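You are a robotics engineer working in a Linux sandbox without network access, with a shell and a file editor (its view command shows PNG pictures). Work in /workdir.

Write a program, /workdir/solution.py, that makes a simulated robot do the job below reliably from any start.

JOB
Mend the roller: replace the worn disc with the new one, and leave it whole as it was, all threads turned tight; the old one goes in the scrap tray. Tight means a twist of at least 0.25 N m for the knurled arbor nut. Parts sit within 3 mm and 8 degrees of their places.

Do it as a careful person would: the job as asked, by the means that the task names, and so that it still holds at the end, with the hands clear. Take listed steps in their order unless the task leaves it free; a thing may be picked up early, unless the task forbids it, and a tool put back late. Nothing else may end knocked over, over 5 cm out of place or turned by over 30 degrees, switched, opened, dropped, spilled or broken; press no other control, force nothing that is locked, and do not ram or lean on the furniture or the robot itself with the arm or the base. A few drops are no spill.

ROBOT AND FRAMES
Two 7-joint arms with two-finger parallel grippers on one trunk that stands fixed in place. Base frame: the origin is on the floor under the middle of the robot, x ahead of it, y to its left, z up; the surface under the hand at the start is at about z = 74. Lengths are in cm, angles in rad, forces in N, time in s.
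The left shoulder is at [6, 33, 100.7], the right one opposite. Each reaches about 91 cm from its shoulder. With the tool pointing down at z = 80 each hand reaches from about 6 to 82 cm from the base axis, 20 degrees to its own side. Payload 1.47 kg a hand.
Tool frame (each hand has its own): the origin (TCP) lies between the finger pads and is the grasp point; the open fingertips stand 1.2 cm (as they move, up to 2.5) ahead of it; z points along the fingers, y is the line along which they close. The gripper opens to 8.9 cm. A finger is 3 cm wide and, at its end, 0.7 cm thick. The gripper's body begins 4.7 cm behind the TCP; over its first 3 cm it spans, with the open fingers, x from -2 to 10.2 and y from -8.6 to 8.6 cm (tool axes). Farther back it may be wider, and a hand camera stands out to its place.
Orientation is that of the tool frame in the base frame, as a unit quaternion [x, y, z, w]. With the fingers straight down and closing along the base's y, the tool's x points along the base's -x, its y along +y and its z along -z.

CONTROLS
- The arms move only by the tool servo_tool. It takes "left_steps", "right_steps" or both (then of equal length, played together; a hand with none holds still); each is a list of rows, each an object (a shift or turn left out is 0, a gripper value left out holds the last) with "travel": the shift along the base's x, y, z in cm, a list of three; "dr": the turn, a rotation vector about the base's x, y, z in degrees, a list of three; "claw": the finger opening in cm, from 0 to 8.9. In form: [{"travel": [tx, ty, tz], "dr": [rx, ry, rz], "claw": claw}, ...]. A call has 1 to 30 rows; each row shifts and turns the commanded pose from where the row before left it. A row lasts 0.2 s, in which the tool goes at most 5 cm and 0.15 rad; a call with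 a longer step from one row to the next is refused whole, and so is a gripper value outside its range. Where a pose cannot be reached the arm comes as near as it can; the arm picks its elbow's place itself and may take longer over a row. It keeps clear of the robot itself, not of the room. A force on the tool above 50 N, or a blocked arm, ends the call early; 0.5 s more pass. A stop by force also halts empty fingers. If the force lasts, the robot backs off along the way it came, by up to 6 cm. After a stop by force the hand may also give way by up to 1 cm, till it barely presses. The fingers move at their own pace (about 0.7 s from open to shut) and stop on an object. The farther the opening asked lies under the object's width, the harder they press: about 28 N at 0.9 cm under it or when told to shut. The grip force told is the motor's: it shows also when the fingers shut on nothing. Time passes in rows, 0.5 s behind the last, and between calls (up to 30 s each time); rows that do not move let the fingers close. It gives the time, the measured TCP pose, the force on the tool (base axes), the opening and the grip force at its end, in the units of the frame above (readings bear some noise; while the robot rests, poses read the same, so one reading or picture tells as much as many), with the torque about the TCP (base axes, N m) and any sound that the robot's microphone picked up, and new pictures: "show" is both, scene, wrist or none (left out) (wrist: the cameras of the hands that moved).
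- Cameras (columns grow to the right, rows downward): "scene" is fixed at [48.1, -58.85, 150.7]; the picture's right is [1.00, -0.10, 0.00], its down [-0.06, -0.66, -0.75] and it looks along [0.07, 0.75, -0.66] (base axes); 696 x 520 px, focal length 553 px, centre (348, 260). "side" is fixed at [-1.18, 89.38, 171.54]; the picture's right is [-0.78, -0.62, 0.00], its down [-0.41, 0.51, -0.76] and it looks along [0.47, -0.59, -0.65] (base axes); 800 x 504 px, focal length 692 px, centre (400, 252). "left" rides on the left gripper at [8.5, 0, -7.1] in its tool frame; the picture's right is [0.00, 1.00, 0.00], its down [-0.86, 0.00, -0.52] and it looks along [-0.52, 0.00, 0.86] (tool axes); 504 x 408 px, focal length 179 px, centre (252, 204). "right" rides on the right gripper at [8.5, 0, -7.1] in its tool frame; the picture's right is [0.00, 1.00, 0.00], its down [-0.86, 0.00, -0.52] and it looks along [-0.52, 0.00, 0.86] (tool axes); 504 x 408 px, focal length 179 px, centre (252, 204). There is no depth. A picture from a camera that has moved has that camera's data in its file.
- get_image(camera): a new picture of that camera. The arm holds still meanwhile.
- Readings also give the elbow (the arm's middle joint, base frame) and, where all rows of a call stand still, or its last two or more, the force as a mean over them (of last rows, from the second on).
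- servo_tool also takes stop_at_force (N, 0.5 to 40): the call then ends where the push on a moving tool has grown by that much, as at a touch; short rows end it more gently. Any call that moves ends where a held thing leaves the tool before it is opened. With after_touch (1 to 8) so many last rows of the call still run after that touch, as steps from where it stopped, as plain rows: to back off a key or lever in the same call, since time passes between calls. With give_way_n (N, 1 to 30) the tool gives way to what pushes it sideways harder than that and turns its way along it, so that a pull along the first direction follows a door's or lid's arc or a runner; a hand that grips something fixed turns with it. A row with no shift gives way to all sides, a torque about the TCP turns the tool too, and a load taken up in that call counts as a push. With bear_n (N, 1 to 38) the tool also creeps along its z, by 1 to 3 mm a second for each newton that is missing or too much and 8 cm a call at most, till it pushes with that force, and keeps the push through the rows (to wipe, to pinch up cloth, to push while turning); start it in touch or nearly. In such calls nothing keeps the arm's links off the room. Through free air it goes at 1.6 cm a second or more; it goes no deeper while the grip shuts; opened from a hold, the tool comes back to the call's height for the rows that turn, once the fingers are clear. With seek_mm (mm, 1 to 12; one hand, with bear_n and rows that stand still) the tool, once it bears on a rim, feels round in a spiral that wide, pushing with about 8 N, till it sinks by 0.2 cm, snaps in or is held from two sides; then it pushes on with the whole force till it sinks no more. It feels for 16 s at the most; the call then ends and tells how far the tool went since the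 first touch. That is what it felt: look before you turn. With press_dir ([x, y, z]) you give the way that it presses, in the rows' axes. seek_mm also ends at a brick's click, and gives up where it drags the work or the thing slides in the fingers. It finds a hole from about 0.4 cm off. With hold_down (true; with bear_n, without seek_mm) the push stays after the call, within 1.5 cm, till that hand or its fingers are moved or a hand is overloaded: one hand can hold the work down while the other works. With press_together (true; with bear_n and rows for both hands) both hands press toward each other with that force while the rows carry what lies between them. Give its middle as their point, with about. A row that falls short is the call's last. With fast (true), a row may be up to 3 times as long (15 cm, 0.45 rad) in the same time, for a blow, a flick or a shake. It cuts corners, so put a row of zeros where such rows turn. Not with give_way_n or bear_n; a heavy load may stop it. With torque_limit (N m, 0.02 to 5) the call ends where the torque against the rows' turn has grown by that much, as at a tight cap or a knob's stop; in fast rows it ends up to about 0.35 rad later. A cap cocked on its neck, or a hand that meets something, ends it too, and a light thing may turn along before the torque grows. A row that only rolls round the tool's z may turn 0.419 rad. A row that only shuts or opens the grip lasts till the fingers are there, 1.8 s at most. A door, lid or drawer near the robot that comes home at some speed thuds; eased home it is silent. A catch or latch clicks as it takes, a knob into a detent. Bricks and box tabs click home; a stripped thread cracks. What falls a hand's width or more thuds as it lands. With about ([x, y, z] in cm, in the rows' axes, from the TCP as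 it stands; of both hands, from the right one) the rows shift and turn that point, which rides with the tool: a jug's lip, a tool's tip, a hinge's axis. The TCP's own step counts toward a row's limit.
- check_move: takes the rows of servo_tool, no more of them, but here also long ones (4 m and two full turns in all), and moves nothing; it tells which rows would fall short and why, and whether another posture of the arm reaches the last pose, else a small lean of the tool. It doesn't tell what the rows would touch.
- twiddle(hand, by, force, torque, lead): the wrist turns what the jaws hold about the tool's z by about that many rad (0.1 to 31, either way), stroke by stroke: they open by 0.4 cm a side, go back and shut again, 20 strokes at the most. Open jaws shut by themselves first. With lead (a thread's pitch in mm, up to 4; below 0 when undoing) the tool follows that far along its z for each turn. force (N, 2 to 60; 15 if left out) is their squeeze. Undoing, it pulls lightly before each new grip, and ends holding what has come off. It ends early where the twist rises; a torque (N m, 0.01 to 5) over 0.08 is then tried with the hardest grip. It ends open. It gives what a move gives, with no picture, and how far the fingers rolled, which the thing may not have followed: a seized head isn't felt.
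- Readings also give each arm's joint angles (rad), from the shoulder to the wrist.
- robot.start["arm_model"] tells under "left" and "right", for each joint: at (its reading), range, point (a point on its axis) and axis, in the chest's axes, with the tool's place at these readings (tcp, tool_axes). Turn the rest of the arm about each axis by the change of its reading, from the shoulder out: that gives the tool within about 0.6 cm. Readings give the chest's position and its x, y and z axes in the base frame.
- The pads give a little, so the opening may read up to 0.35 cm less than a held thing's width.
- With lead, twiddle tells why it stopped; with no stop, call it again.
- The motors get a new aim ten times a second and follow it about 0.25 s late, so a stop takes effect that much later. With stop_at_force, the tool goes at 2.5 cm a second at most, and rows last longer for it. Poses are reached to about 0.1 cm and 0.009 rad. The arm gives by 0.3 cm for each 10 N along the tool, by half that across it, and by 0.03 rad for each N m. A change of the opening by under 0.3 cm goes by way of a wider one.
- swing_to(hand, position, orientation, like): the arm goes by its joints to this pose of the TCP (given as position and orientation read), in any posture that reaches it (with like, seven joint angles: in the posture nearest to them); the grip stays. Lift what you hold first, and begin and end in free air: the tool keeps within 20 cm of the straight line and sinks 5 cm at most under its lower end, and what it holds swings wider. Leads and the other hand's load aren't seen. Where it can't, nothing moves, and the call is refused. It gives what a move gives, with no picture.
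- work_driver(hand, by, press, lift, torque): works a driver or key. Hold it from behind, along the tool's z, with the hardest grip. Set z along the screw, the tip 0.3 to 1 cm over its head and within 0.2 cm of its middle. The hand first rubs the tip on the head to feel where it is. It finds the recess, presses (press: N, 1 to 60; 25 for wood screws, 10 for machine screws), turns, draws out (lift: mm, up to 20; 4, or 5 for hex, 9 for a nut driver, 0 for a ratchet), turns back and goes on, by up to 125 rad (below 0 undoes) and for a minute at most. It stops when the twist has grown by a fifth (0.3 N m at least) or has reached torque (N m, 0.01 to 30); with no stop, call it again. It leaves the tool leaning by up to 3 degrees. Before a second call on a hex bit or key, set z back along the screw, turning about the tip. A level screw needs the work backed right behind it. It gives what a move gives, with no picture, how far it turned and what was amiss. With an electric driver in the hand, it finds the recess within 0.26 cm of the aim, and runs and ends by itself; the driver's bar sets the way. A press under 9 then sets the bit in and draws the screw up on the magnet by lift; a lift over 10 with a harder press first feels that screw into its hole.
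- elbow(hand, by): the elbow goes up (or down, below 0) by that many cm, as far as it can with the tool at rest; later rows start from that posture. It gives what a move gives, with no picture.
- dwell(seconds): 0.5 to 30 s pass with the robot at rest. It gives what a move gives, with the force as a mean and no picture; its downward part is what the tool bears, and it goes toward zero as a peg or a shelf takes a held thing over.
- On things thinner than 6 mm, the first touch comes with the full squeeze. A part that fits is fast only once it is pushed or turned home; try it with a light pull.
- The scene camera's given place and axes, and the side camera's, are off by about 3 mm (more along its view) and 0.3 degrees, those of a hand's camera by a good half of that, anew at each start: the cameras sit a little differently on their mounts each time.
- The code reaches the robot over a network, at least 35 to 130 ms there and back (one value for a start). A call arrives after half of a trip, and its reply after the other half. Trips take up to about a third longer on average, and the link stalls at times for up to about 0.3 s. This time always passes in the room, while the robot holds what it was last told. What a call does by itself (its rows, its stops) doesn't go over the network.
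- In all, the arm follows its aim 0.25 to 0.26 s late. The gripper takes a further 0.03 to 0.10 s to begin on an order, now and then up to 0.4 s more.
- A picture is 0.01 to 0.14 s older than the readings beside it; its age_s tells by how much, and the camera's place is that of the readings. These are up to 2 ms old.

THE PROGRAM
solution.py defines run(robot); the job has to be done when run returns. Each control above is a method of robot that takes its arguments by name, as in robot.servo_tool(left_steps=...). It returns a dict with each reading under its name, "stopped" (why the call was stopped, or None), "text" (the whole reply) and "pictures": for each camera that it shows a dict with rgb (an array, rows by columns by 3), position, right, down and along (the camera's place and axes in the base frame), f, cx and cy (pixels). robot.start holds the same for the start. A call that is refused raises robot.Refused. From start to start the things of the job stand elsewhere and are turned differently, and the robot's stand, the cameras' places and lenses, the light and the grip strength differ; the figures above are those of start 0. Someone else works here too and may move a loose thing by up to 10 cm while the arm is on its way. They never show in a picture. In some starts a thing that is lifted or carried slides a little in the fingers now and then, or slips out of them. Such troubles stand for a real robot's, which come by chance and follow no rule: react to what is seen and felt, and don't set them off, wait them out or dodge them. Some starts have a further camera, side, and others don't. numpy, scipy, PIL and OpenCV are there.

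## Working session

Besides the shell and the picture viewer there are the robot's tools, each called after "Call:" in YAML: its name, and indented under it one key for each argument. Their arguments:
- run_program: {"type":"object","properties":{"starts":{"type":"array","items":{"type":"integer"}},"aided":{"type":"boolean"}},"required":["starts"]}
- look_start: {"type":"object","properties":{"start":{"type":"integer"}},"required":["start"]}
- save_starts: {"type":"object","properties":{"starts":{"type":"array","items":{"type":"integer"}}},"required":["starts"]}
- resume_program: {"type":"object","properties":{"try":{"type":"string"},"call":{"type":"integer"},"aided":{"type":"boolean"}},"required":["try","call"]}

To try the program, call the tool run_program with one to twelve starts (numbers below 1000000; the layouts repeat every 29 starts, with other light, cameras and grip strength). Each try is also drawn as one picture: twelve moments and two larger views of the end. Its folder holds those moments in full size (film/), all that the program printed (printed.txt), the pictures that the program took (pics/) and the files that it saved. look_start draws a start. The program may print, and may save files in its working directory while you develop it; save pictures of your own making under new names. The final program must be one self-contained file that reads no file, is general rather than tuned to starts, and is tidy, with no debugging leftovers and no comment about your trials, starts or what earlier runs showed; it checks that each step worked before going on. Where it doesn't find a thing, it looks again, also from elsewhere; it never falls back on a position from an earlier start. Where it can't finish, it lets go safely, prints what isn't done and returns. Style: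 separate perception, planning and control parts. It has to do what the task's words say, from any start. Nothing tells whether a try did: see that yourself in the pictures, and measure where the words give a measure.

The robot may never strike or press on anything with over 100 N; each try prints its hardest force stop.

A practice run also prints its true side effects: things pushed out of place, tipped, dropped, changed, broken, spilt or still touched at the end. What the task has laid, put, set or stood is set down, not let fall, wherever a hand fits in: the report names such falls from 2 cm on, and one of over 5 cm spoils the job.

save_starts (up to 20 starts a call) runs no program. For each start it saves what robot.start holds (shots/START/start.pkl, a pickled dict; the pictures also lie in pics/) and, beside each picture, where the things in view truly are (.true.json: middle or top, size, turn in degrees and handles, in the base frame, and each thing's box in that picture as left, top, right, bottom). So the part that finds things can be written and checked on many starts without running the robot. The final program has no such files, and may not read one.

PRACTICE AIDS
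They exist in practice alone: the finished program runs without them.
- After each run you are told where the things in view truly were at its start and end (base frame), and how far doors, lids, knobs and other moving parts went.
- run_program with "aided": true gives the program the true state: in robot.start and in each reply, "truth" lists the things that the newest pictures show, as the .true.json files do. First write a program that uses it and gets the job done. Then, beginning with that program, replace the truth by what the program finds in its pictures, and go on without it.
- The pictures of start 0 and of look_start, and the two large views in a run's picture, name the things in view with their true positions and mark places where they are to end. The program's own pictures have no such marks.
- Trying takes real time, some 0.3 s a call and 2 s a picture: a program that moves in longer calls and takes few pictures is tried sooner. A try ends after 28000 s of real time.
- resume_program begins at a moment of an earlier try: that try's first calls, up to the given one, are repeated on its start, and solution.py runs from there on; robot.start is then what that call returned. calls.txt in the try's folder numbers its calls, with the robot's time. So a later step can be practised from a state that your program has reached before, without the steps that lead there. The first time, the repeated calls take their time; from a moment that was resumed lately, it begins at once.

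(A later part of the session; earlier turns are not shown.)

```bash
cd /workdir && cat src/c_planning.py | head -420
```

```text
# -------------------------------------------------------------------------------- planning

SHOULDERS = {"left": np.array([6.0, 33.0, 100.7]), "right": np.array([6.0, -33.0, 100.7])}
ARM_SPAN, WRIST_OUT, WRIST_UP = 64.75, 7.6, 24.7    # shoulder to wrist; wrist to TCP with the fingers down
CRAMPED = 22.0          # a hand keeps this far from its shoulder and ahead of the trunk
HEADINGS = np.linspace(-2.3, 2.3, 23)               # the wrist's range, as against the shoulder's bearing
HOVER = 9.0             # the TCP's height over the bench at which a held part clears the tray
OPEN = 8.9
ON_ARBOR, IN_HAND, ON_BENCH, ASKEW, LOST = "on the arbor", "in the hand", "on the bench", "askew", "lost"

# A disc on its back is too wide for the fingers. One fingertip goes under its brush and tips it up; it is
# then held by the edge and laid over. The fingertip's stations are (distance short of the middle, height).
SHOVEL_GAP, SHOVEL_CANT = 3.2, np.pi / 4
SCOOP = ((6.2, 0.2), (3.9, 0.6), (3.5, 1.6), (2.9, 2.8), (2.0, 4.5), (1.0, 6.1))
LAY = ((2.3, 6.0), (2.6, 4.0), (3.4, 2.2), (3.8, 0.75), (7.0, 0.75))


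def hand_pose(position, heading, slant=0.0, cant=0.0):
    """Fingers down with the camera's side toward `heading`; a slant raises that side, a cant lowers the +y finger."""
    return Pose(spin(heading * UP) @ DOWNWARD @ spin([cant, slant, 0.0]), np.array(position, float))


@cache
def hand_hull(gap):
    """Points on the fingers, the gripper's body, the camera and the wrist, in the tool frame."""
    half = gap / 2
    boxes = (((-1.5, 1.5), (half, half + 0.7), (0.5, finger_reach(gap))),
             ((-1.5, 1.5), (half, half + 1.7), (-2.5, 0.5)),
             ((-2.0, 2.0), (0.0, half + 4.2), (-7.0, -2.5)),
             ((-2.7, 11.0), (0.0, 2.5), (-12.0, -4.3)),
             ((-7.0, 0.0), (0.0, 3.0), (-13.0, -6.0)),
             ((-4.0, 4.0), (0.0, 6.0), (-18.0, -7.0)),
             ((-7.0, 7.0), (0.0, 7.0), (-33.0, -18.0)))
    points = np.array([point for box in boxes
                       for point in product(*(np.linspace(low, high, int((high - low) / 3) + 2) for low, high in box))])
    return np.vstack([points, points * [1, -1, 1]])


def forearm_hull(side, hand):
    """Points under the forearm, which rises from the wrist toward the elbow."""
    wrist = hand.apply(-WRIST_UP * UP)
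    along = unit(SHOULDERS[side] + 25.0 * UP - wrist)
    return np.vstack([wrist + distance * along + circle(5.0, 6, -4.0) for distance in (8.0, 16.0, 24.0)])


def bearing(side, position):
    """The direction from the shoulder; as a heading, it leaves the wrist in the middle of its range."""
    return np.arctan2(position[1] - SHOULDERS[side][1], position[0] - SHOULDERS[side][0])


def reach_left(side, xy, z):
    """How much farther out than this a hand with its fingers down could go at that height."""
    rise = z + WRIST_UP - SHOULDERS[side][2]
    return np.sqrt(ARM_SPAN ** 2 - rise ** 2) + WRIST_OUT - length(xy[..., :2] - SHOULDERS[side][:2])


def overreach(side, hand):
    """How much too far out a hand of any attitude is."""
    upright = hand.apply(-WRIST_UP * UP) - WRIST_UP * UP
    return max(WRIST_OUT * (1 + hand.R[2, 2]) - reach_left(side, upright, upright[2]), 0.0)


def within_reach(side, hand):
    """The pose, shifted toward the shoulder or away from it as far as the arm needs."""
    outward = max(CRAMPED - length((hand.p - SHOULDERS[side])[:2]), 0.0) - overreach(side, hand)
    return hand.shifted(outward * toward(bearing(side, hand.p)) + [max(CRAMPED - hand.p[0], 0.0), 0.0, 0.0])


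def rest_pose(side):
    position = [30.0, np.sign(SHOULDERS[side][1]) * 38.0, BENCH_Z + 38.0]
    return hand_pose(position, bearing(side, position))


def survey_poses():
    """Poses high over the bench from which the hands' cameras look across it."""
    for x, y in ((42.0, 12.0), (52.0, 35.0)):
        for side in SHOULDERS:
            position = [x, np.sign(SHOULDERS[side][1]) * y, BENCH_Z + 38.0]
            for offset in (2.2, -2.2):
                yield side, hand_pose(position, bearing(side, position) + offset)


def arch(heights):
    """The lowest line without dips that passes over these evenly spaced heights."""
    places = np.arange(len(heights))
    return np.max([np.interp(places, pair, heights[list(pair)], left=0.0, right=0.0)
                   for pair in combinations(places, 2)], axis=0)


# A grip is the pose of a held part in the tool frame.

def grip_height(kind, top):
    """The TCP's height for gripping an upright part whose top face is at `top`."""
    return top - kind.grip_depth + finger_reach(2 * kind.radius)


def pinch(way, overlap):
    """The grip on the edge of a disc's brush; the hub is on the side `way` of the tool's y."""
    place = [0.0, way * (HUB_HEIGHT + BRUSH_THICKNESS / 2), finger_reach(BRUSH_THICKNESS) + DISC.extent - overlap]
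    return Pose(spin([-way * np.pi / 2, 0.0, 0.0]), np.array(place))


def is_pinch(grip):
    return abs(grip.R[1, 2]) > 0.7


def grip_width(kind, grip):
    return BRUSH_THICKNESS if is_pinch(grip) else 2 * kind.radius


def grips(kind):
    """Ways to hold a part: a disc by its hub or its edge, the others across their rim at any angle."""
    tips = finger_reach(2 * kind.radius)
    if kind.has_brush:
        return [Pose(DOWNWARD, (tips - kind.grip_depth) * UP), pinch(1, 1.0), pinch(-1, 1.0)]
    centred = Pose.level(kind.steps[0][1] / 2 * UP)
    return [Pose(spin([0.0, angle, 0.0]) @ DOWNWARD, np.array([x, 0.0, tips - depth])) @ centred
            for angle in np.arange(32) * np.pi / 16 for x in (-1.1, 0.0, 1.1) for depth in (0.3, 0.8)]


def levelling(grip):
    """The slant and the cant with which a hand on the bench brings its load nearest to upright."""
    axis = grip.R[:, 2]
    if is_pinch(grip):
        return 0.0, -np.sign(axis[1]) * SHOVEL_CANT
    return np.clip(np.arctan2(axis[0], -axis[2]), -0.5, 0.9), 0.0


def shovel_path(spot, heading, cant, stations):
    """The poses of a canted hand whose lower fingertip passes the stations for a disc over this spot."""
    hand = hand_pose(spot, heading, cant=cant)
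    tip = hand.R @ [0.0, np.sign(cant) * SHOVEL_GAP / 2, finger_reach(SHOVEL_GAP)]
    ahead = toward(heading + np.sign(cant) * np.pi / 2)
    return [hand.shifted(height * UP - short * ahead - tip) for short, height in stations]


def set_down_path(kind, grip, spot, heading):
    """The hand's pose at which its load touches down on this spot, and those by which it then withdraws."""
    slant, cant = levelling(grip)
    if cant:
        return shovel_path(spot, heading, cant, LAY)
    hand = kind.stood(hand_pose(spot, heading, slant).R @ grip.R, spot) @ grip.inverse()
    return [hand.shifted(max(spot[2] - hand.apply(hand_hull(2 * kind.radius))[:, 2].min(), 0.0) * UP)]


@dataclass
class Plan:
    """A hand's poses at a part on the bench, with its opening there and the grip that it gets."""
    path: list
    opening: float
    grip: Pose = None
    cost: float = 0.0


def direct_grasps(kind, pose):
    """Plans to take a part as it lies, which cost the more the less they allow it to be righted."""
    floor = kind.levels(pose)[0]
    for face in [pose, kind.overturned(pose)][:1 + kind.reversible]:
        steepest = np.arctan2(face.R[2, 1], face.R[2, 0])
        for grip in grips(kind):
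            width = grip_width(kind, grip)
            left_over = (hand_pose(np.zeros(3), 0.0, *levelling(grip)) @ grip).tilt
            for turn in steepest + np.arange(16) * np.pi / 8:
                hand = face @ Pose.level(np.zeros(3), turn) @ grip.inverse()
                lean = np.pi - hand.tilt
                if lean < 1.0 and hand.apply(hand_hull(width))[:, 2].min() > floor + 0.1:
                    cost = 3.0 * max(left_over - 0.4, 0.0) + 0.5 * (lean + left_over) + 2.0 * abs(hand.R[2, 1])
                    cost += 0.4 * abs(kind.middle(grip)[0]) - 0.3 * (finger_reach(width) - kind.middle(grip)[2])
                    yield Plan([hand.shifted(-2.5 * hand.R[:, 2]), hand], width + 2.0, grip, cost)


def scoops(kind, pose):
    """Plans to take a disc that lies on its back, from the sides where its brush stands off the floor."""
    floor, rim = kind.levels(pose)[0], pose.apply(circle(kind.extent, 48, -HUB_HEIGHT))
    for heading, way in product(np.arange(24) * np.pi / 12, (1, -1)):
        ahead = toward(heading + way * np.pi / 2)
        edge = rim[np.argmin(rim @ ahead)]
        raised = edge[2] - HUB_HEIGHT - floor
        if raised > -0.15:
            spot = np.append((edge + kind.extent * ahead)[:2], floor + max(raised, 0.0))
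            yield Plan(shovel_path(spot, heading, way * SHOVEL_CANT, SCOOP), SHOVEL_GAP, pinch(way, 0.4), abs(raised))


@dataclass(eq=False)
class Part:
    kind: Kind
    pose: Pose          # where it was last seen or put
    where: str
    seat: float = None  # the height of its top face in the whole roller
    missed: list = field(default_factory=list)      # places at which the fingers have found nothing

    @property
    def place(self):
        return self.kind.middle(self.pose)[:2]

    @property
    def is_seated(self):
        return self.pose.p[2] < self.seat + (THREAD_START + 0.4 if self.kind is NUT else 0.25)


@dataclass(frozen=True)
class Block:
    """An upright obstacle: a rectangle round the pose of its top, widened by a radius."""
    top: Pose
    radius: float
    half_sides: tuple = (0.0, 0.0)

    def beside(self, points):
        """How far the points lie outside it, seen from above."""
        outside = np.abs((points[..., :2] - self.top.p[:2]) @ self.top.R[:2, :2]) - self.half_sides
        return length(np.maximum(outside, 0.0)) + np.minimum(outside.max(axis=-1), 0.0) - self.radius

    def room(self, points):
        return np.maximum(self.beside(points), points[:, 2] - self.top.p[2]).min()


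@dataclass
class Layout:
    """What is known of the work place, and where the hands may go in it."""
    arbor: np.ndarray           # the stud's end
    tray: Pose
    parts: list
    plate: Pose = None
    grid: BenchMap = None
    open_map: np.ndarray = None
    blocked: list = field(default_factory=list)
    axis_places: list = field(default_factory=list)
    hexagon_turns: list = field(default_factory=list)

    @property
    def bench(self):
        return self.arbor[2] - ARBOR_HEIGHT

    def map_bench(self, views):
        """Sets the tray and the new disc at the bench's height, and maps the plate and the bare bench."""
        spare, = self.parts
        spare.pose = spare.pose.at_height(self.bench + DISC.height)
        self.tray = self.tray.at_height(self.bench + TRAY_FLOOR)
        self.grid = BenchMap(self.bench)
        self.plate = find_plate(self.grid, views, self.arbor[:2])
        known = [(self.arbor[:2], 10.5), (spare.place, DISC.extent + 2.0), (self.tray.p[:2], 14.0)]
        self.open_map = open_bench(self.grid, views, known)

    def nearest_side(self, xy):
        return max(SHOULDERS, key=lambda side: reach_left(side, xy, self.bench))

    def reaches(self, side, xy):
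        uncramped = min(xy[0], length(xy[:2] - SHOULDERS[side][:2])) > CRAMPED
        return uncramped and reach_left(side, xy, self.bench + HOVER) > 0.7

    def side_for(self, xy):
        """The side that works at the arbor if it reaches this place too, else the one that does better."""
        sides = [self.nearest_side(self.arbor), *SHOULDERS]
        return next((side for side in sides if self.reaches(side, xy)), self.nearest_side(xy))

    def mapped(self, points):
        """How far the points lie inside the bench that is known to be open."""
        return self.grid.value(self.open_map, points[:, :2])

    # The arbor

    @property
    def travel_height(self):
        """The TCP's height at which a held part passes over the stud."""
        heights = self.arbor[2] + np.arange(4.4, 6.05, 0.1)
        reached = reach_left(self.nearest_side(self.arbor), self.arbor, heights) > 0.05
        return heights[reached].max(initial=heights[0])

    def note_axis(self, pose):
        """Takes in the pose that a part had on the arbor."""
        self.axis_places.append(pose.p[:2])
        self.arbor = np.append(np.median(self.axis_places, axis=0), self.arbor[2])

    @property
    def hexagon_turn(self):
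        turns = np.array(self.hexagon_turns)
        middle = min(turns, key=lambda turn: np.abs(wrap(turns - turn, SIXTH)).sum())
        return middle + np.median(wrap(turns - middle, SIXTH))

    def arbor_hand(self, z, offset=0.0):
        return hand_pose([*self.arbor[:2], z], bearing(self.nearest_side(self.arbor), self.arbor) + offset)

    def threading_hand(self, kind, grip, top, twist):
        """The hand's pose that brings the held part, level and in line with the arbor, to the height `top`."""
        turn = (self.arbor_hand(top) @ grip).turn
        if kind.hexagonal:
            turn += wrap(self.hexagon_turn - turn, SIXTH)
        return Pose.level([*self.arbor[:2], top], turn + twist) @ grip.inverse()

    # Keeping clear

    def blocks(self, but=None):
        """The obstacles on the bench, leaving out the given part."""
        stack = min([part.seat - part.kind.height for part in self.parts if part.seat and part.where != ON_ARBOR],
                    default=self.arbor[2])
        stud, half = Pose.level(self.arbor), TRAY_SIDE / 2
        blocks = [Block(stud, 1.3), Block(stud.at_height(stack), DISC.extent + 0.3),
                  Block(self.plate, 0.2, (PLATE_SIDE / 2, PLATE_SIDE / 2))]
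        blocks += [Block(self.tray @ Pose.level(half * toward(turn) + (TRAY_HEIGHT - TRAY_FLOOR) * UP, turn), 0.6,
                         (0.0, half)) for turn in np.arange(4) * np.pi / 2]
        blocks += [Block(Pose.level([*part.place, part.kind.levels(part.pose)[1]]), part.kind.extent)
                   for part in self.parts if part.where in (ON_BENCH, ASKEW) and part is not but]
        return blocks + [Block(Pose.level([*xy, self.bench + TRAY_HEIGHT]), 3.0) for xy in self.blocked]

    def clear_heights(self, hands, hull, margin):
        """For each of these poses, the least height of the TCP at which the hull keeps this margin."""
        blocks, heights = self.blocks(), []
        for hand in hands:
            points = hand.at_height(0.0).apply(hull)
            tops = np.max([np.where(block.beside(points) < margin, block.top.p[2], self.bench) for block in blocks],
                          axis=0)
            tops[(self.mapped(points) < 0.0) & (points[:, 0] > self.arbor[0])] = self.travel_height
            heights.append((tops + margin - points[:, 2]).max())
        return np.array(heights)

    def low_course(self, side, course, hull):
        """The poses of a course, at the least heights at which the hull passes over everything on the way."""
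        ceiling = self.travel_height + max(hull[:, 2].max() - 4.5, 0.0)
        heights = np.maximum(self.clear_heights(course, hull, 2.5), self.bench + HOVER)
        heights[-1] = max(heights[-1], course[-1].p[2])
        heights = np.minimum(heights, ceiling)
        heights[0] = max(heights[0], course[0].p[2])
        return [within_reach(side, hand.at_height(z)) for hand, z in zip(course, arch(heights))]

    def ranked(self, side, plans, part, attempt=0):
        """(room, plan) for each plan, best first; later attempts favour other headings."""
        blocks, favoured = self.blocks(part), (0.0, 1.3, -1.3, 2.2, -2.2)[attempt % 5]
        rated = []
        for plan in plans:
            first = plan.path[0]
            swept = np.vstack([hand.apply(hand_hull(plan.opening)) for hand in plan.path] + [forearm_hull(side, first)])
            room = min(block.room(swept) for block in blocks)
            mapped = self.mapped(swept[swept[:, 0] > first.p[0] - 3.0]).min()
            offset = wrap(first.turn - bearing(side, first.p))
            strain = 10.0 * max(abs(offset) - HEADINGS[-1] - 0.05, 0.0) + 2.0 * overreach(side, first)
            merit = min(room, 3.0) + 4.0 * min(room - 0.5, 0.0) + 0.4 * (min(mapped, 3.0) - abs(offset - favoured))
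            rated.append((merit - strain - plan.cost, room, plan))
        return [entry[1:] for entry in sorted(rated, key=lambda entry: -entry[0])]

    # Taking up and setting down

    def upright_grasp(self, side, part, attempt=0):
        """The room and the plan for taking a part that lies flat, with the fingers straight down."""
        position = [*part.place, grip_height(part.kind, part.pose.p[2])]
        plans = [Plan([hand_pose(position, heading)], 2 * part.kind.radius + 2.0)
                 for heading in bearing(side, position) + HEADINGS]
        return self.ranked(side, plans, part, attempt)[0]

    def regrasps(self, side, part, attempt):
        """Plans, best first, to take a part that lies askew."""
        on_its_back = part.kind.has_brush and part.pose.tilt > 2.45
        plans = (scoops if on_its_back else direct_grasps)(part.kind, part.pose)
        return [plan for room, plan in self.ranked(side, plans, part, attempt) if room > -0.2]

    def set_downs(self, side, part, grip, spot):
        """Plans, best first, to set a held part down on this spot."""
        opening = SHOVEL_GAP if is_pinch(grip) else part.kind.opening
        plans = [Plan(set_down_path(part.kind, grip, spot, heading), opening)
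                 for heading in bearing(side, spot) + HEADINGS]
        return [plan for _, plan in self.ranked(side, plans, part)]

    def free_spot(self, sides, part, near):
        """A spot on the bench, not far from `near` and with room round it, that all these hands reach."""
        xy = self.grid.xy
        room = np.min([block.beside(xy) for block in self.blocks(part)], axis=0)
        usable = (room > 6.5) & (length(xy - self.arbor[:2]) > 16.0) & (length(xy - self.tray.p[:2]) > TRAY_SIDE / 2)
        for side in sides:
            usable &= reach_left(side, xy, self.bench + HOVER) > 3.0
            usable &= np.minimum(xy[..., 0], length(xy - SHOULDERS[side][:2])) > CRAMPED + 5.0
        cost = length(xy - near) + 1.5 * np.maximum(13.0 - self.open_map, 0.0) + 1.5 * np.maximum(10.0 - room, 0.0)
        cost += 1.5 * np.maximum(np.abs(xy[..., 0] - self.arbor[0] + 10.0) - 9.0, 0.0)
        cost += 100 * (self.open_map < part.kind.extent + 1.0)
        if not usable.any():
            raise Failure("there is no free place on the bench")
        return np.append(self.grid.best(np.where(usable, -cost, -np.inf))[0], self.bench)

    def tray_spot(self, side):
        """The spot nearest to the tray's middle at which this hand can lay a disc in it, or None."""
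        shift = toward(bearing(side, self.tray.p)) * min(reach_left(side, self.tray.p, self.bench + HOVER) - 0.8, 0.0)
        return self.tray.p + shift if np.abs(shift @ self.tray.R).max() < 1.9 else None

    def over_tray(self, xy):
        return np.abs((xy - self.tray.p[:2]) @ self.tray.R[:2, :2]).max() < TRAY_SIDE / 2 - 0.5

    def in_tray(self, part):
        return self.over_tray(part.place) and part.kind.levels(part.pose)[1] < self.bench + TRAY_HEIGHT

    # Lost parts

    def unclaimed(self, part):
        """The cells on which the part is not to be mistaken for the roller or for another part."""
        alike = [other.place for other in self.parts if other is not part and other.where in (ON_BENCH, ASKEW)
                 and (other.kind is part.kind or part.kind in (NUT, FLANGE))]
        cells = length(self.grid.xy - self.arbor[:2]) > DISC.extent
        return np.all([cells] + [length(self.grid.xy - xy) > 2.5 for xy in alike], axis=0)

    @property
    def nooks(self):
        """The cells at the plate and the tray, where a part has little bare bench round it."""
        return np.minimum(length(self.grid.xy - self.arbor[:2]), length(self.grid.xy - self.tray.p[:2])) < 11.0

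    def vantages(self, part):
        """Poses from which to look for a lost part: over its last place, then ever farther round the roller."""
        stops = [(part.place, 1.5), (part.place, -1.5)]
        for radius, count in ((17.0, 6), (40.0, 10)):
            ring = self.arbor + circle(radius, count)
            ring = ring[self.mapped(ring) > 5.0, :2]
            stops += [(xy, 0.0) for xy in ring[np.argsort(length(ring - part.place))]]
        sides = [self.side_for(xy) for xy, _ in stops]
        return [(side, hand_pose([*xy, self.travel_height], bearing(side, xy) + offset))
                for side, (xy, offset) in zip(sides, stops)]

    def leads(self, part, sightings):
        """The places that are worth a close look, likeliest first."""
        if not sightings:
            return []
        places = np.array([part.kind.middle(seen.pose)[:2] for seen in sightings])
        merits = np.array([seen.support for seen in sightings]) - 0.04 * length(places - part.place)
        merits -= 2.0 * (self.mapped(places) < 3.0)
```

```bash
cd /workdir && sed -n 420,460p src/c_planning.py && cat src/d_control.py
```

```text
        merits -= 2.0 * (self.mapped(places) < 3.0)
        return [places[index] for index in np.argsort(-merits) if merits[index] > 0.5]

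    def close_poses(self, side, xy, kind):
        """Three poses, as low as there is room for, from which the hand's camera sees this place."""
        hands = [hand_pose(np.append(xy, 0.0) - 2.5 * toward(heading), heading)
                 for heading in bearing(side, xy) + np.array([1.8, 0.0, -1.8])]
        heights = np.maximum(self.clear_heights(hands, hand_hull(OPEN), 1.5), self.bench + 2 * kind.extent + 3.5)
        return [hand.at_height(z) for hand, z in zip(hands, heights)]

    def credence(self, part, seen):
        """A close sighting's support, raised where nothing else could have been taken for the part."""
        place = part.kind.middle(seen.pose)[None]
        room = min(self.mapped(place)[0], *(block.beside(place)[0] for block in self.blocks(part)))
        misses = sum(length(place[0, :2] - xy) < 2.0 for xy in part.missed)
        return seen.support + 1.8 * (room > part.kind.extent + 1.5) - 1.0 * misses

    def note_fallen(self, part, pose):
        """Takes in the pose in which a lost part is seen, and whether it can be picked up as it lies."""
        kind = part.kind
        if kind.reversible and pose.tilt > np.pi / 2:
            pose = kind.overturned(pose)
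        place, lowest = kind.middle(pose)[:2], kind.levels(pose)[0]
        floor = self.tray.p[2] if self.over_tray(place) else self.bench
        tops = [block.top.p[2] for block in self.blocks(part) if block.beside(place) < 0.0]
        rest = max([floor] + [top for top in tops if top < lowest + 0.7])
        lean = np.cross(pose.R[:, 2], np.sign(pose.R[2, 2]) * UP)
        attitude = spin(lean * (length(lean) < 0.07)) @ pose.R
        part.pose = kind.stood(attitude, np.append(place, rest if lowest < rest + 0.7 else lowest))
        side = self.side_for(place)
        flat = part.pose.tilt < 0.01 and kind.levels(part.pose)[0] < floor + 0.1
        handy = flat and self.reaches(side, place) and self.upright_grasp(side, part)[0] > 0.6
        part.where = ON_BENCH if handy else ASKEW

# --------------------------------------------------------------------------------- control

def rows_along(poses, step, eased=False):
    """Rows that lead through the poses, none longer than `step` or turning too far."""
    places, turns = np.array([pose.p for pose in poses]), Rotation.from_matrix([pose.R for pose in poses])
    efforts = np.maximum(length(np.diff(places, axis=0)) / step, (turns[1:] * turns[:-1].inv()).magnitude() / 0.14)
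    marks = np.append(0.0, np.cumsum(efforts + 1e-6))
    shares = np.linspace(0.0, 1.0, int(np.ceil(max(marks[-1], 1.0) * (1.5 if eased else 1.0))) + 1)
    times = marks[-1] * (shares * shares * (3 - 2 * shares) if eased else shares)
    places = np.column_stack([np.interp(times, marks, column) for column in places.T])
    return rows_between([Pose(*pair) for pair in zip(Slerp(marks, turns)(times).as_matrix(), places)])


def rows_between(poses):
    return [{"travel": (after.p - before.p).tolist(), "dr": np.degrees(spin_vector(after.R @ before.R.T)).tolist()}
            for before, after in zip(poses, poses[1:])]


class Rig:
    """The robot, its newest readings and its fixed cameras."""

    def __init__(self, robot):
        self.robot, self.readings = robot, robot.start
        self.balances = {camera: bench_colour(picture) for camera, picture in robot.start["pictures"].items()}

    def call(self, control, **arguments):
        try:
            return getattr(self.robot, control)(**arguments)
        except self.robot.Refused as refusal:
            raise Mishap(f"{control} was refused: {refusal}") from None

    def do(self, control, **arguments):
        """Runs a control that gives readings; returns why it was stopped, if it was."""
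        self.readings = self.call(control, **arguments)
        return self.readings["stopped"] or ""

    def picture(self, camera):
        return self.call("get_image", camera=camera)["pictures"][camera]

    def fixed_views(self, pictures=None):
        cameras = [camera for camera in self.balances if camera not in SHOULDERS]
        pictures = pictures or {camera: self.picture(camera) for camera in cameras}
        return [View(pictures[camera], camera_pose(pictures[camera]), self.balances[camera]) for camera in cameras]


class Arm:
    """One arm with its hand, its camera and the part that it holds."""

    def __init__(self, rig, side):
        self.rig, self.side = rig, side
        start = rig.robot.start
        model = start["arm_model"][side]
        self.wrist_sense = -np.sign(np.dot(model["axis"][-1], model["tool_axes"][2]))
        self.eye = self.pose.inverse() @ camera_pose(start["pictures"][side])
        self.load = self.grip = None

    def reading(self, name):
        return np.array(self.rig.readings[f"{self.side}_{name}"], float)

    @property
    def pose(self):
        return Pose(Rotation.from_quat(self.reading("orientation")).as_matrix(), self.reading("position"))

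    @property
    def gap(self):
        return float(self.reading("finger_gap"))

    @property
    def load_pose(self):
        return self.pose @ self.grip

    def hull(self, opening):
        """Points on the hand and its load, in the tool frame, for a move during which it goes to this opening."""
        parts = [hand_hull(round(self.gap, 1)), hand_hull(opening or round(self.gap, 1))]
        return np.vstack(parts + [self.grip.apply(self.load.kind.corners)] if self.load else parts)

    def view(self, picture):
        return View(picture, self.pose @ self.eye, self.rig.balances[self.side], self.pose, self.gap)

    def look(self):
        self.check_load(self.rig.do("dwell", seconds=0.5))
        return self.view(self.rig.picture(self.side))

    def check_load(self, stopped):
        if self.load and ("left the tool" in stopped or self.gap < grip_width(self.load.kind, self.grip) - 0.7):
            name = self.load.kind.name
            self.release(LOST)
            raise Mishap(f"the {name} slipped out of the fingers")

    # Moves

    def play(self, rows, **options):
        """Runs the rows; tells whether they ran to their end."""
        for first in range(0, len(rows), 30):
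            stopped = self.rig.do("servo_tool", **{f"{self.side}_steps": rows[first:first + 30]}, **options)
            self.check_load(stopped)
            if stopped:
                return False
        return True

    def course(self, goal):
        """Poses from the measured one to the goal, rolling the way that keeps the wrist in its range."""
        start = self.pose
        wrist = self.wrist_sense * self.reading("joint angles")[-1]
        swing = wrap(bearing(self.side, goal.p) - bearing(self.side, start.p))
        roll = wrap(wrist + goal.turn - start.turn - swing) - wrist + swing
        lean = spin_vector(spin(-roll * UP) @ goal.R @ start.R.T)
        return [Pose(spin(share * roll * UP) @ spin(share * lean) @ start.R, start.p + share * (goal.p - start.p))
                for share in np.linspace(0.0, 1.0, 15)]

    def first_feasible(self, plans):
        """The first plan whose path, entered from above, the robot says that this arm can follow; or None."""
        for plan in plans:
            poses = self.course(within_reach(self.side, plan.path[0].shifted(5.0 * UP)))[::2] + plan.path
            verdict = self.rig.call("check_move", **{f"{self.side}_steps": rows_between(poses)})
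            if "every row is in reach" in verdict["text"]:
                return plan
        return None

    def move_along(self, poses, opening=None):
        """A move through free air."""
        rows = rows_along([self.pose, *poses], 3.0 if self.load else 4.5, eased=True)
        if opening is not None:
            rows[0]["claw"] = float(opening)
        if not self.play(rows) or length(self.pose.p - poses[-1].p) > 1.2:
            raise Mishap(f"the {self.side} hand did not get to where it was sent")

    def move(self, goal, opening=None):
        self.move_along(self.course(goal)[1:], opening)

    def approach(self, goal, step=0.5, guard=5.0):
        """A slow move that stops at a touch; tells whether it got there."""
        return self.play(rows_along([self.pose, goal], step), stop_at_force=guard)

    def lower_to(self, goal):
        if not self.approach(goal) or length(self.pose.p - goal.p) > 0.8:
            raise Mishap(f"the {self.side} hand met something on its way down")

    def follow(self, path):
        """Slow moves through these poses; a touch just over one of them raises the rest of the path."""
        raised = 0.0
        for pose in path:
            goal = pose.shifted(raised * UP)
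            if length(self.pose.p - goal.p) > 2.0:
                self.approach(goal.shifted(unit(self.pose.p - goal.p)), step=0.4, guard=6.0)
            if not self.approach(goal, step=0.15, guard=6.0):
                raised += self.pose.p[2] - goal.p[2] + 0.1
                self.rise(0.1)
            if length(self.pose.p - goal.p) > 0.9:
                raise Mishap(f"the {self.side} hand met something on its way")

    def settle(self, goal):
        for _ in range(2):
            if length((self.pose.p - goal.p)[:2]) > 0.08:
                self.approach(goal, step=0.05)

    def rise(self, by):
        self.approach(self.pose.shifted(by * UP), guard=10.0)

    def feel_down(self, expected, beyond):
        """Lowers the hand past the expected pose till it touches; tells whether it did."""
        if self.pose.p[2] > expected.p[2] + 1.0 and not self.approach(expected.shifted(0.6 * UP), guard=4.0):
            self.rise(0.5)
        return not self.approach(expected.shifted(-beyond * UP), step=0.1, guard=4.0)

    def slide(self, by, step=0.3):
        """Moves a part along the arbor, easing off side loads; tells whether it went all the way."""
        goal, stops = self.pose.p[2] + by, 0
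        while np.sign(by) * (goal - self.pose.p[2]) > 0.12 and stops < 3:
            side_load = self.reading("force")[:2]
            ease = np.clip(0.02 * side_load, -0.1, 0.1) * (length(side_load) > 1.5)
            height = self.pose.p[2]
            travel = np.append(ease, np.clip(goal - height, -2.0, 2.0))
            count = int(np.ceil(abs(travel[2]) / step))
            ended = self.play([{"travel": (travel / count).tolist()}] * count, stop_at_force=8.0)
            stops += not ended or abs(self.pose.p[2] - height) < 0.5 * abs(travel[2])
        return stops < 3

    # The fingers

    def set_fingers(self, opening):
        self.play([{"claw": float(opening)}])

    def take(self, part, grip):
        """Shuts the fingers on the part with their full force, but so that they stop short if it is not there."""
        width = grip_width(part.kind, grip)
        self.set_fingers(max(width - 1.4, 0.0))
        if abs(self.gap - width + 0.05) > 0.35:
            self.set_fingers(width + 2.0)
            part.where = LOST
            part.missed.append(part.place)
            raise Mishap(f"the fingers did not close on the {part.kind.name}")
        self.load, self.grip, part.where = part, grip, IN_HAND
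        part.missed.clear()

    def take_upright(self, part):
        """Takes a part that stands between the fingers, which centre it as they shut."""
        grip = self.pose.inverse() @ part.pose
        self.take(part, Pose(grip.R, grip.p * [1, 0, 1]))

    def release(self, where):
        part, self.load = self.load, None
        part.pose, part.where = self.load_pose, where
        self.set_fingers(SHOVEL_GAP if is_pinch(self.grip) else part.kind.opening)

    def twiddle(self, rise, torque):
        """Turns the nut up or down its thread by that height, or till it stops; tells if the torque was reached."""
        way, goal = -float(np.sign(rise)), self.pose.p[2] + rise
        for _ in range(4):
            by = way * np.clip(abs(goal - self.pose.p[2]) / PITCH * 2 * np.pi, 4.0, 31.0)
            stopped = self.rig.do("twiddle", hand=self.side, by=float(by), force=20, torque=torque,
                                  lead=way * 10 * PITCH)
            if stopped or way * (self.pose.p[2] - goal) < 0.1:
                break
        return "torque" in stopped
```

```bash
cd /workdir && cat src/e_job.py
```

```text
# --------------------------------------------------------------------------------- the job

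TIGHT = 0.5             # N m, twice what is asked
SURE = 2.2              # the support at which a close sighting needs no second opinion
FEELER_GAP = 2.8        # the fingertips pass the hexagon and land on a part's face


class Job:
    def __init__(self, robot):
        self.rig = Rig(robot)
        self.arms = {side: Arm(self.rig, side) for side in SHOULDERS}
        self.layout = self.worker = None
        self.attempt = 0
        self.undone = ["the worn disc is not in the tray", "the new disc is not fitted"]

    def run(self):
        views = self.persist(self.survey)
        self.persist(self.measure_arbor, views)
        spare, = self.layout.parts
        self.undone.append("the roller is not whole and tight")
        waiting, worn = self.take_apart()
        self.persist(self.scrap, worn)
        self.undone.pop(0)
        spare.seat = worn.seat
        worn.seat = None
        self.persist(self.put_on, spare)
        self.undone.pop(0)
        for part in reversed(waiting):
            self.persist(self.put_on, part)
        self.undone.pop(0)

    def persist(self, step, *arguments):
        """Runs a step, which goes on from wherever things are, again after each mishap."""
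        for self.attempt in range(10):
            try:
                return step(*arguments)
            except Mishap as mishap:
                print(f"Trying again: {mishap}.")
        raise Failure(f"the step '{step.__name__.replace('_', ' ')}' failed again and again")

    def leave(self):
        """Sets down what a hand still holds and takes both hands clear."""
        for arm in self.arms.values():
            if arm.load:
                self.persist(self.unload, arm)
        for arm in self.arms.values():
            self.persist(self.rest, arm)

    # Moving about

    def rise(self, arm):
        if self.layout and arm.pose.p[2] < self.layout.travel_height - 0.3:
            arm.move(within_reach(arm.side, arm.pose.at_height(self.layout.travel_height)))

    def rest(self, arm):
        if length(arm.pose.p - rest_pose(arm.side).p) > 2.0:
            self.rise(arm)
            arm.move(rest_pose(arm.side))

    def make_way(self, arm):
        for other in self.arms.values():
            if other is not arm:
                self.rest(other)

    def travel(self, arm, goal, opening=None):
        """Up, across over whatever stands in the way, and gently down to the goal."""
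        self.make_way(arm)
        course = self.layout.low_course(arm.side, arm.course(goal), arm.hull(opening))
        if course[0].p[2] > arm.pose.p[2] + 0.3:
            arm.move(course[0])
        arm.move_along(course[1:], opening)
        if goal.p[2] < course[-1].p[2] - 0.1:
            arm.lower_to(within_reach(arm.side, goal))

    def hover_over(self, arm, hand, opening=None):
        self.travel(arm, hand.at_height(max(self.layout.bench + HOVER, hand.p[2] + 2.5)), opening)

    def go_to_arbor(self, z, opening):
        """Brings the empty working hand onto the arbor's axis, at this height."""
        arm, goal = self.worker, self.layout.arbor_hand(z)
        if length(arm.pose.p[:2] - goal.p[:2]) > 0.5:
            self.travel(arm, goal.at_height(self.layout.travel_height), opening)
        if z > arm.pose.p[2]:
            arm.rise(z - arm.pose.p[2])
        if abs(wrap(goal.turn - arm.pose.turn)) > 0.1:
            arm.move(goal.at_height(arm.pose.p[2]))
        if abs(arm.gap - opening) > 0.3:
            arm.set_fingers(opening)
        if length(arm.pose.p - goal.p) > 0.2:
            arm.lower_to(goal)

    # Finding things

    def survey(self):
        """Finds the roller, the new disc and the tray, with more views if need be; returns the views."""
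        pictures = self.rig.robot.start["pictures"]
        views = self.rig.fixed_views(pictures) + [arm.view(pictures[side]) for side, arm in self.arms.items()]
        grid, vantages = BenchMap(BENCH_Z), survey_poses()
        while True:
            roller, tray = find_roller(grid, views), find_tray(grid, views)
            spare = None if roller is None else find_spare(grid, views, roller)
            if spare is not None and tray is not None:
                break
            side, pose = next(vantages, (None, None))
            if side is None:
                raise Failure("the roller, the new disc and the tray are not all to be seen")
            for arm in self.arms.values():
                self.rest(arm)
            self.arms[side].move(pose)
            views += [self.arms[side].look()] + self.rig.fixed_views()
        spare = Part(DISC, Pose.level([*spare, BENCH_Z + DISC.height]), ON_BENCH)
        self.layout = Layout(np.array([*roller, BENCH_Z + ARBOR_HEIGHT]), tray, [spare])
        self.layout.map_bench(views)
        self.worker = self.arms[self.layout.nearest_side(roller)]
        return views

    def measure_arbor(self, views):
        """Feels the nut's height, then views the nut from all round to learn its place and the camera's."""
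        arm, layout = self.worker, self.layout
        self.travel(arm, layout.arbor_hand(layout.travel_height, (0.0, 1.4, -1.4)[self.attempt % 3]), OPEN)
        seen = find_part(arm.look(), NUT, Pose.level(layout.arbor), 4.5, height_sd=0.6)
        if seen is None:
            raise Mishap("the nut is not to be seen")
        layout.arbor = seen.pose.p
        top = self.feel_top(layout.arbor[2] + 0.5, 2.0)
        if top is None:
            raise Mishap("the nut is not to be felt")
        layout.arbor = np.append(layout.arbor[:2], top)
        self.go_to_arbor(top + 3.0, OPEN)
        around, found = [], None
        for offset in (-0.8, -2.2, 0.8, 2.2, 1.5, 0.0, -1.5):
            arm.move(layout.arbor_hand(top + 1.9, offset))
            around.append(arm.look())
            found = len(around) >= 4 and calibrate(around, layout.arbor)
            if found:
                break
        if not found:
            raise Mishap("the views of the nut do not agree")
        arm.eye, layout.arbor = found
        layout.note_axis(Pose.level(layout.arbor))
        layout.map_bench(views + around)

    def feel_top(self, expected, beyond):
        """The height of the uppermost face on the arbor, by touch; None if it is lower than `beyond` allows."""
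        arm, reach = self.worker, finger_reach(FEELER_GAP)
        start = max(expected + reach + 0.8, min(arm.pose.p[2], self.layout.travel_height))
        if length(arm.pose.p[:2] - self.layout.arbor[:2]) > 0.5:
            start = self.layout.travel_height
        self.go_to_arbor(start, FEELER_GAP)
        if not arm.feel_down(self.layout.arbor_hand(expected + reach), beyond):
            return None
        top = arm.pose.p[2] - reach
        arm.rise(0.6)
        return top

    def sight(self, view, part, reach):
        """Looks for a part that lies flat on the bench or in the tray, and notes its pose; tells whether it is seen."""
        layout = self.layout
        for floor in (layout.bench, layout.tray.p[2]):
            plane = Pose.level([*part.place, floor + part.kind.height])
            seen = find_part(view, part.kind, plane, reach, allowed=layout.grid.test(layout.unclaimed(part)))
            if seen and (floor > layout.bench) == layout.over_tray(seen.pose.p[:2]):
                part.pose, part.where = seen.pose, ON_BENCH
                return True
        return False

    def search(self, part):
        """Finds a lost part again, on the arbor by touch or elsewhere by sight."""
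        ways = [self.felt_on_arbor, self.seen_fallen]
        if part.missed or length(part.place - self.layout.arbor[:2]) > 1.5:
            ways.reverse()
        if not any(found(part) for found in ways):
            raise Failure(f"the {part.kind.name} is nowhere to be seen")

    def seen_fallen(self, part):
        """Looks round from above, and closely at what may be the part; the longer it takes, the less must show."""
        inspected, best = [], Sighting(part.pose, -np.inf)
        for count, (side, vantage) in enumerate(self.layout.vantages(part)):
            with suppress(Mishap):
                for xy in self.look_round(self.arms[side], vantage, part):
                    new = all(length(xy - other) > 2.0 for other in inspected)
                    if new and best.support < SURE and len(inspected) < 3 + 2 * count:
                        inspected.append(xy)
                        best = max([best] + self.inspect(part, xy), key=lambda seen: seen.support)
            if best.support > max(SURE - 0.6 * count, 0.4):
                self.layout.note_fallen(part, best.pose)
                return True
        return False

    def look_round(self, arm, vantage, part):
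        layout = self.layout
        self.travel(arm, vantage, OPEN)
        possible = layout.unclaimed(part) & (layout.open_map > 0.5)
        return layout.leads(part, spot_fallen(layout.grid, arm.look(), part.kind, possible, layout.nooks))

    def inspect(self, part, xy):
        """Sightings of the part in close views of this place from three sides."""
        layout, views = self.layout, []
        arm = self.arms[layout.side_for(xy)]
        for pose in layout.close_poses(arm.side, xy, part.kind):
            self.travel(arm, pose, OPEN)
            views.append(arm.look())
        found = find_fallen(views, part.kind, np.append(xy, layout.bench), 3.0, layout.grid.test(layout.unclaimed(part)))
        return [Sighting(seen.pose, layout.credence(part, seen)) for seen in found]

    def felt_on_arbor(self, part):
        self.rise(self.worker)
        top = None if part.seat is None else self.feel_top(part.seat, 0.55)
        if top is not None:
            part.pose, part.where = Pose.level([*self.layout.arbor[:2], top]), ON_ARBOR
        return top is not None

    # Taking apart

    def take_apart(self):
        """Clears the arbor down to the worn disc; returns the parts that wait on the bench, and that disc."""
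        waiting, top = [], self.layout.arbor[2]
        for kind in (NUT, FLANGE, DISC, SPACER, DISC):
            part = Part(kind, Pose.level([*self.layout.arbor[:2], top]), ON_ARBOR, seat=top)
            self.layout.parts.append(part)
            if kind is DISC and self.persist(self.is_worn, part):
                part.kind = WORN
                return waiting, part
            self.persist(self.set_aside, part)
            waiting.append(part)
            top -= kind.height
        raise Failure("no worn disc is within reach of the fingers")

    def is_worn(self, part):
        self.go_to_arbor(part.seat + 4.5, part.kind.opening)
        return has_red_hub(self.worker.look(), part.pose)

    def set_aside(self, part):
        self.lay_out(part)
        if part.where == ON_ARBOR:
            self.take_off(part)
            self.lay_out(part)

    def grip_on_arbor(self, part):
        height = grip_height(part.kind, part.pose.p[2])
        self.go_to_arbor(height, part.kind.opening)
        self.worker.settle(self.layout.arbor_hand(height))
        self.worker.take_upright(part)

    def take_off(self, part):
        """Draws the uppermost part off the arbor, and learns from it how the arbor stands."""
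        arm, layout, kind = self.worker, self.layout, part.kind
        if kind is NUT:
            self.unscrew(part)
        else:
            self.grip_on_arbor(part)
        gripped, nominal = arm.pose, arm.grip
        if not arm.slide(layout.arbor[2] + 0.4 + kind.height - (gripped @ nominal).p[2]):
            arm.slide(gripped.p[2] - arm.pose.p[2])
            arm.release(LOST)
            raise Mishap(f"the {kind.name} sticks on the arbor")
        view = arm.look()
        firm = find_part(view, kind, view.tool @ nominal, 0.6, coloured=False)
        if firm and length(firm.pose.p - (view.tool @ nominal).p) < 0.2:
            arm.grip = view.tool.inverse() @ firm.pose
        held = find_held(view, kind, arm.grip)
        if held is None:
            return
        if kind.hexagonal and part.is_seated and (view.tool @ held).tilt < 0.05:
            layout.hexagon_turns.append((gripped @ held).turn)
            if length(held.p - nominal.p) < 0.2:
                layout.note_axis(gripped @ held)
        arm.grip = held

    def unscrew(self, nut):
        """Turns the nut out till a light pull lifts it; ends holding it."""
        arm = self.worker
        for _ in range(5):
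            thread_left = nut.seat + THREAD_START - nut.pose.p[2]
            if thread_left < 0.2:
                self.grip_on_arbor(nut)
                if arm.approach(arm.pose.shifted(0.6 * UP), step=0.1, guard=8.0):
                    return
                arm.release(ON_ARBOR)
            self.go_to_arbor(grip_height(NUT, nut.pose.p[2] + 0.1), NUT.opening)
            grip = arm.pose.inverse() @ nut.pose
            arm.twiddle(max(thread_left, 0.0) + 0.25, torque=1.5)
            if arm.gap < 2 * NUT.radius + 0.3:
                nut.pose = arm.pose @ grip
                arm.take_upright(nut)
                return
            self.feel_nut(nut)
        raise Failure("the nut does not come off")

    def feel_nut(self, nut):
        tips = self.worker.pose.p[2] - finger_reach(2 * NUT.radius)
        top = self.feel_top(tips + NUT.grip_depth, 1.3)
        if top is None:
            nut.where = LOST
            raise Mishap("the nut is not on the stud")
        nut.pose = nut.pose.at_height(top)

    # On the bench

    def lay_out(self, part):
        """Goes on till a part that is off the arbor lies upright on the bench, with room to take it."""
        for _ in range(5):
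            if part.where == LOST:
                self.search(part)
            if part.where == ASKEW:
                self.regrasp(part)
            if part.where != IN_HAND:
                return
            self.unload(next(arm for arm in self.arms.values() if arm.load is part))
        raise Mishap(f"the {part.kind.name} does not come to lie upright")

    def regrasp(self, part):
        """Takes up a part that lies askew or in a tight place, in a grip from which it can be righted."""
        layout = self.layout
        for arm in sorted(self.arms.values(), key=lambda arm: arm.side != layout.side_for(part.place)):
            self.make_way(arm)
            plan = arm.first_feasible(layout.regrasps(arm.side, part, self.attempt)[:30])
            if plan:
                self.hover_over(arm, plan.path[0], plan.opening)
                part.where = LOST
                arm.follow(plan.path)
                arm.take(part, plan.grip)
                arm.approach(arm.pose.shifted(-2.5 * arm.pose.R[:, 2]), guard=10.0)
                return
        part.where = LOST
        part.missed.append(part.place)
        raise Mishap(f"no hand gets at the {part.kind.name}")

    def pick(self, arm, part):
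        """Takes a part from the bench, and looks at it again at each stage of the way down."""
        kind = part.kind
        _, plan = self.layout.upright_grasp(arm.side, part, self.attempt)
        hand, = plan.path
        self.hover_over(arm, hand, plan.opening)
        for above, tolerance in ((kind.grip_depth + 1.0, 2.0), (0.0, 0.8), (None, 0.5)):
            expected, view, part.where = part.pose.p, arm.look(), LOST
            if not (self.sight(view, part, 2.5) or self.sight(view, part, 13.0)):
                raise Mishap(f"the {kind.name} is not where it was")
            if length(part.pose.p - expected) > tolerance:
                raise Mishap(f"the {kind.name} has been moved")
            hand = Pose(hand.R, np.append(part.place, grip_height(kind, part.pose.p[2])))
            if above is not None:
                part.where = LOST
                arm.lower_to(hand.shifted(above * UP))
        arm.settle(hand)
        arm.take_upright(part)
        view = arm.look()
        seen = find_part(view, kind, Pose.level(part.pose.p), 1.0, coloured=False)
        if seen:
            arm.grip = view.tool.inverse() @ seen.pose

    def put_down(self, arm, spot):
        """Sets the held part on a level floor, and lets go only once that bears it."""
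        part, layout = arm.load, self.layout
        plans = layout.set_downs(arm.side, part, arm.grip, spot)
        touch, *withdrawal = (arm.first_feasible(plans[:8]) or plans[0]).path
        leeway = 2.0 if withdrawal else 0.9
        self.hover_over(arm, touch)
        if not arm.feel_down(touch, leeway):
            raise Mishap(f"nothing bears the {part.kind.name}")
        if arm.pose.p[2] > touch.p[2] + leeway:
            layout.blocked.append(spot[:2])
            raise Mishap(f"something is in the way under the {part.kind.name}")
        arm.release(LOST)
        if part.pose.tilt < 0.1:
            part.pose, part.where = Pose.level([*part.place, spot[2] + part.kind.height], part.pose.turn), ON_BENCH
        arm.follow(withdrawal)
        arm.rise(part.kind.grip_depth + 0.7)

    def unload(self, arm, taker=None):
        """Sets the held part down nearby, where the arm that is to take it next reaches it too."""
        sides = (arm.side, (taker or self.worker).side)
        self.put_down(arm, self.layout.free_spot(sides, arm.load, arm.pose.p[:2]))

    def fetch(self, arm, part):
        """Brings a loose part into this hand, by way of the other hand and the bench if need be."""
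        other, = [other for other in self.arms.values() if other is not arm]
        if part.where == ON_BENCH and not self.layout.reaches(arm.side, part.place):
            if not self.layout.reaches(other.side, part.place):
                part.where = LOST
                raise Mishap(f"the {part.kind.name} lies out of reach")
            self.pick(other, part)
        if other.load is part:
            self.unload(other, arm)
        if arm.load is not part:
            self.pick(arm, part)

    def look_at_tray(self, arm):
        view = replace(arm.look(), load_radius=arm.load.kind.extent + 0.4 if arm.load else 0.0)
        grid = self.layout.grid
        tray = find_tray(grid, [view]) or find_tray(grid, [view] + self.rig.fixed_views())
        if tray is None:
            raise Mishap("the tray is not to be seen")
        self.layout.tray = tray
        return view

    def scrap(self, worn):
        layout = self.layout
        if worn.where == LOST:
            self.search(worn)
        if worn.where == ASKEW and layout.in_tray(worn):
            return
        self.lay_out(worn)
        if worn.where == ON_ARBOR:
            self.take_off(worn)
        arm = self.worker
        if layout.tray_spot(arm.side) is None:
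            arm = self.arms[layout.nearest_side(layout.tray.p)]
        self.fetch(arm, worn)
        for height in (HOVER + 7.0, HOVER):
            over, = layout.set_downs(arm.side, worn, arm.grip, layout.tray.p)[0].path
            self.travel(arm, over.at_height(layout.bench + height))
            self.look_at_tray(arm)
        spot = layout.tray_spot(arm.side)
        if spot is None:
            raise Mishap("the tray is out of this hand's reach")
        self.put_down(arm, spot)
        arm.move(within_reach(arm.side, arm.pose.at_height(layout.bench + HOVER + 3.0)), OPEN)
        if not self.sight(self.look_at_tray(arm), worn, 4.0):
            self.search(worn)
        if not layout.in_tray(worn):
            raise Mishap("the worn disc is not seen in the tray")

    # Putting together

    def put_on(self, part):
        """Fits a part; one that is found on the arbor after a mishap is drawn off and fitted anew."""
        self.lay_out(part)
        if part.where == ON_ARBOR:
            self.take_off(part)
        else:
            self.fetch(self.worker, part)
        self.thread_on(part)
        if not part.is_seated:
            raise Mishap(f"the {part.kind.name} is not down on its seat")
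        if part.kind is NUT:
            self.tighten(part)

    def thread_on(self, part):
        """Leads the held part over the stud and down the arbor, lets go, and feels how high it stands."""
        arm, layout, kind = self.worker, self.layout, part.kind
        rest = part.seat + (0.0 if kind.hexagonal else THREAD_START)
        over_stud = layout.arbor[2] + kind.height + 0.5
        self.travel(arm, layout.threading_hand(kind, arm.grip, over_stud + 2.0, 0.0))
        for twist in (0.0, 0.0, 0.035, -0.035):
            self.check_grip(arm)
            if self.enter(part, rest, twist):
                break
            arm.slide(over_stud - arm.load_pose.p[2])
        else:
            raise Mishap(f"the {kind.name} does not go onto the arbor")
        arm.approach(arm.pose.shifted((rest - 0.5 - arm.load_pose.p[2]) * UP), step=0.1, guard=6.0)
        arm.release(LOST)
        top = self.feel_top(max(part.pose.p[2], rest), max(part.pose.p[2] - rest, 0.0) + 0.55)
        if top is None:
            raise Mishap(f"the {kind.name} is not felt on the arbor")
        part.pose, part.where = Pose.level([*layout.arbor[:2], top]), ON_ARBOR

    @staticmethod
    def check_grip(arm):
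        held = find_held(arm.look(), arm.load.kind, arm.grip)
        if held is None or (arm.pose @ held).tilt > 0.2 or held.p[2] > finger_reach(arm.gap) - 0.3:
            raise Mishap(f"the {arm.load.kind.name} does not sit well in the fingers")
        arm.grip = held

    def enter(self, part, rest, twist):
        """Lowers the held part onto the arbor to just over the height `rest`; tells whether it got there."""
        arm, layout, kind = self.worker, self.layout, part.kind
        mouth = layout.arbor[2] + kind.height - (STUD_LENGTH if kind.hexagonal else 0.0)

        def hand(top):
            return layout.threading_hand(kind, arm.grip, top, twist)

        if not arm.approach(hand(mouth + 1.0), step=0.3, guard=4.0):
            return False
        if not arm.approach(hand(mouth + 0.2), step=0.1, guard=4.0):
            return False
        if arm.slide(max(mouth - 1.2, rest + 0.2) - arm.load_pose.p[2], step=0.08):
            arm.slide(min(rest + 0.4 - arm.load_pose.p[2], 0.0))
        return arm.load_pose.p[2] < rest + 0.55

    def tighten(self, nut):
        arm = self.worker
        for _ in range(4):
            self.go_to_arbor(grip_height(NUT, nut.pose.p[2] + 0.25), NUT.opening)
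            tight = arm.twiddle(nut.seat - 0.35 - nut.pose.p[2], torque=TIGHT)
            self.feel_nut(nut)
            if tight and nut.pose.p[2] < nut.seat + 0.15:
                return
            if tight:
                self.take_off(nut)
                raise Mishap("the nut bound before it was down")
        raise Failure("the nut does not get tight")


def run(robot):
    job = Job(robot)
    try:
        job.run()
    except Failure as failure:
        print(f"Stopped: {failure}. Not done: {'; '.join(job.undone)}.")
    try:
        job.leave()
    except Failure as failure:
        print(f"The hands could not be cleared: {failure}.")
    if not job.undone:
        print("The roller is mended and tight, and the worn disc is in the tray.")
```

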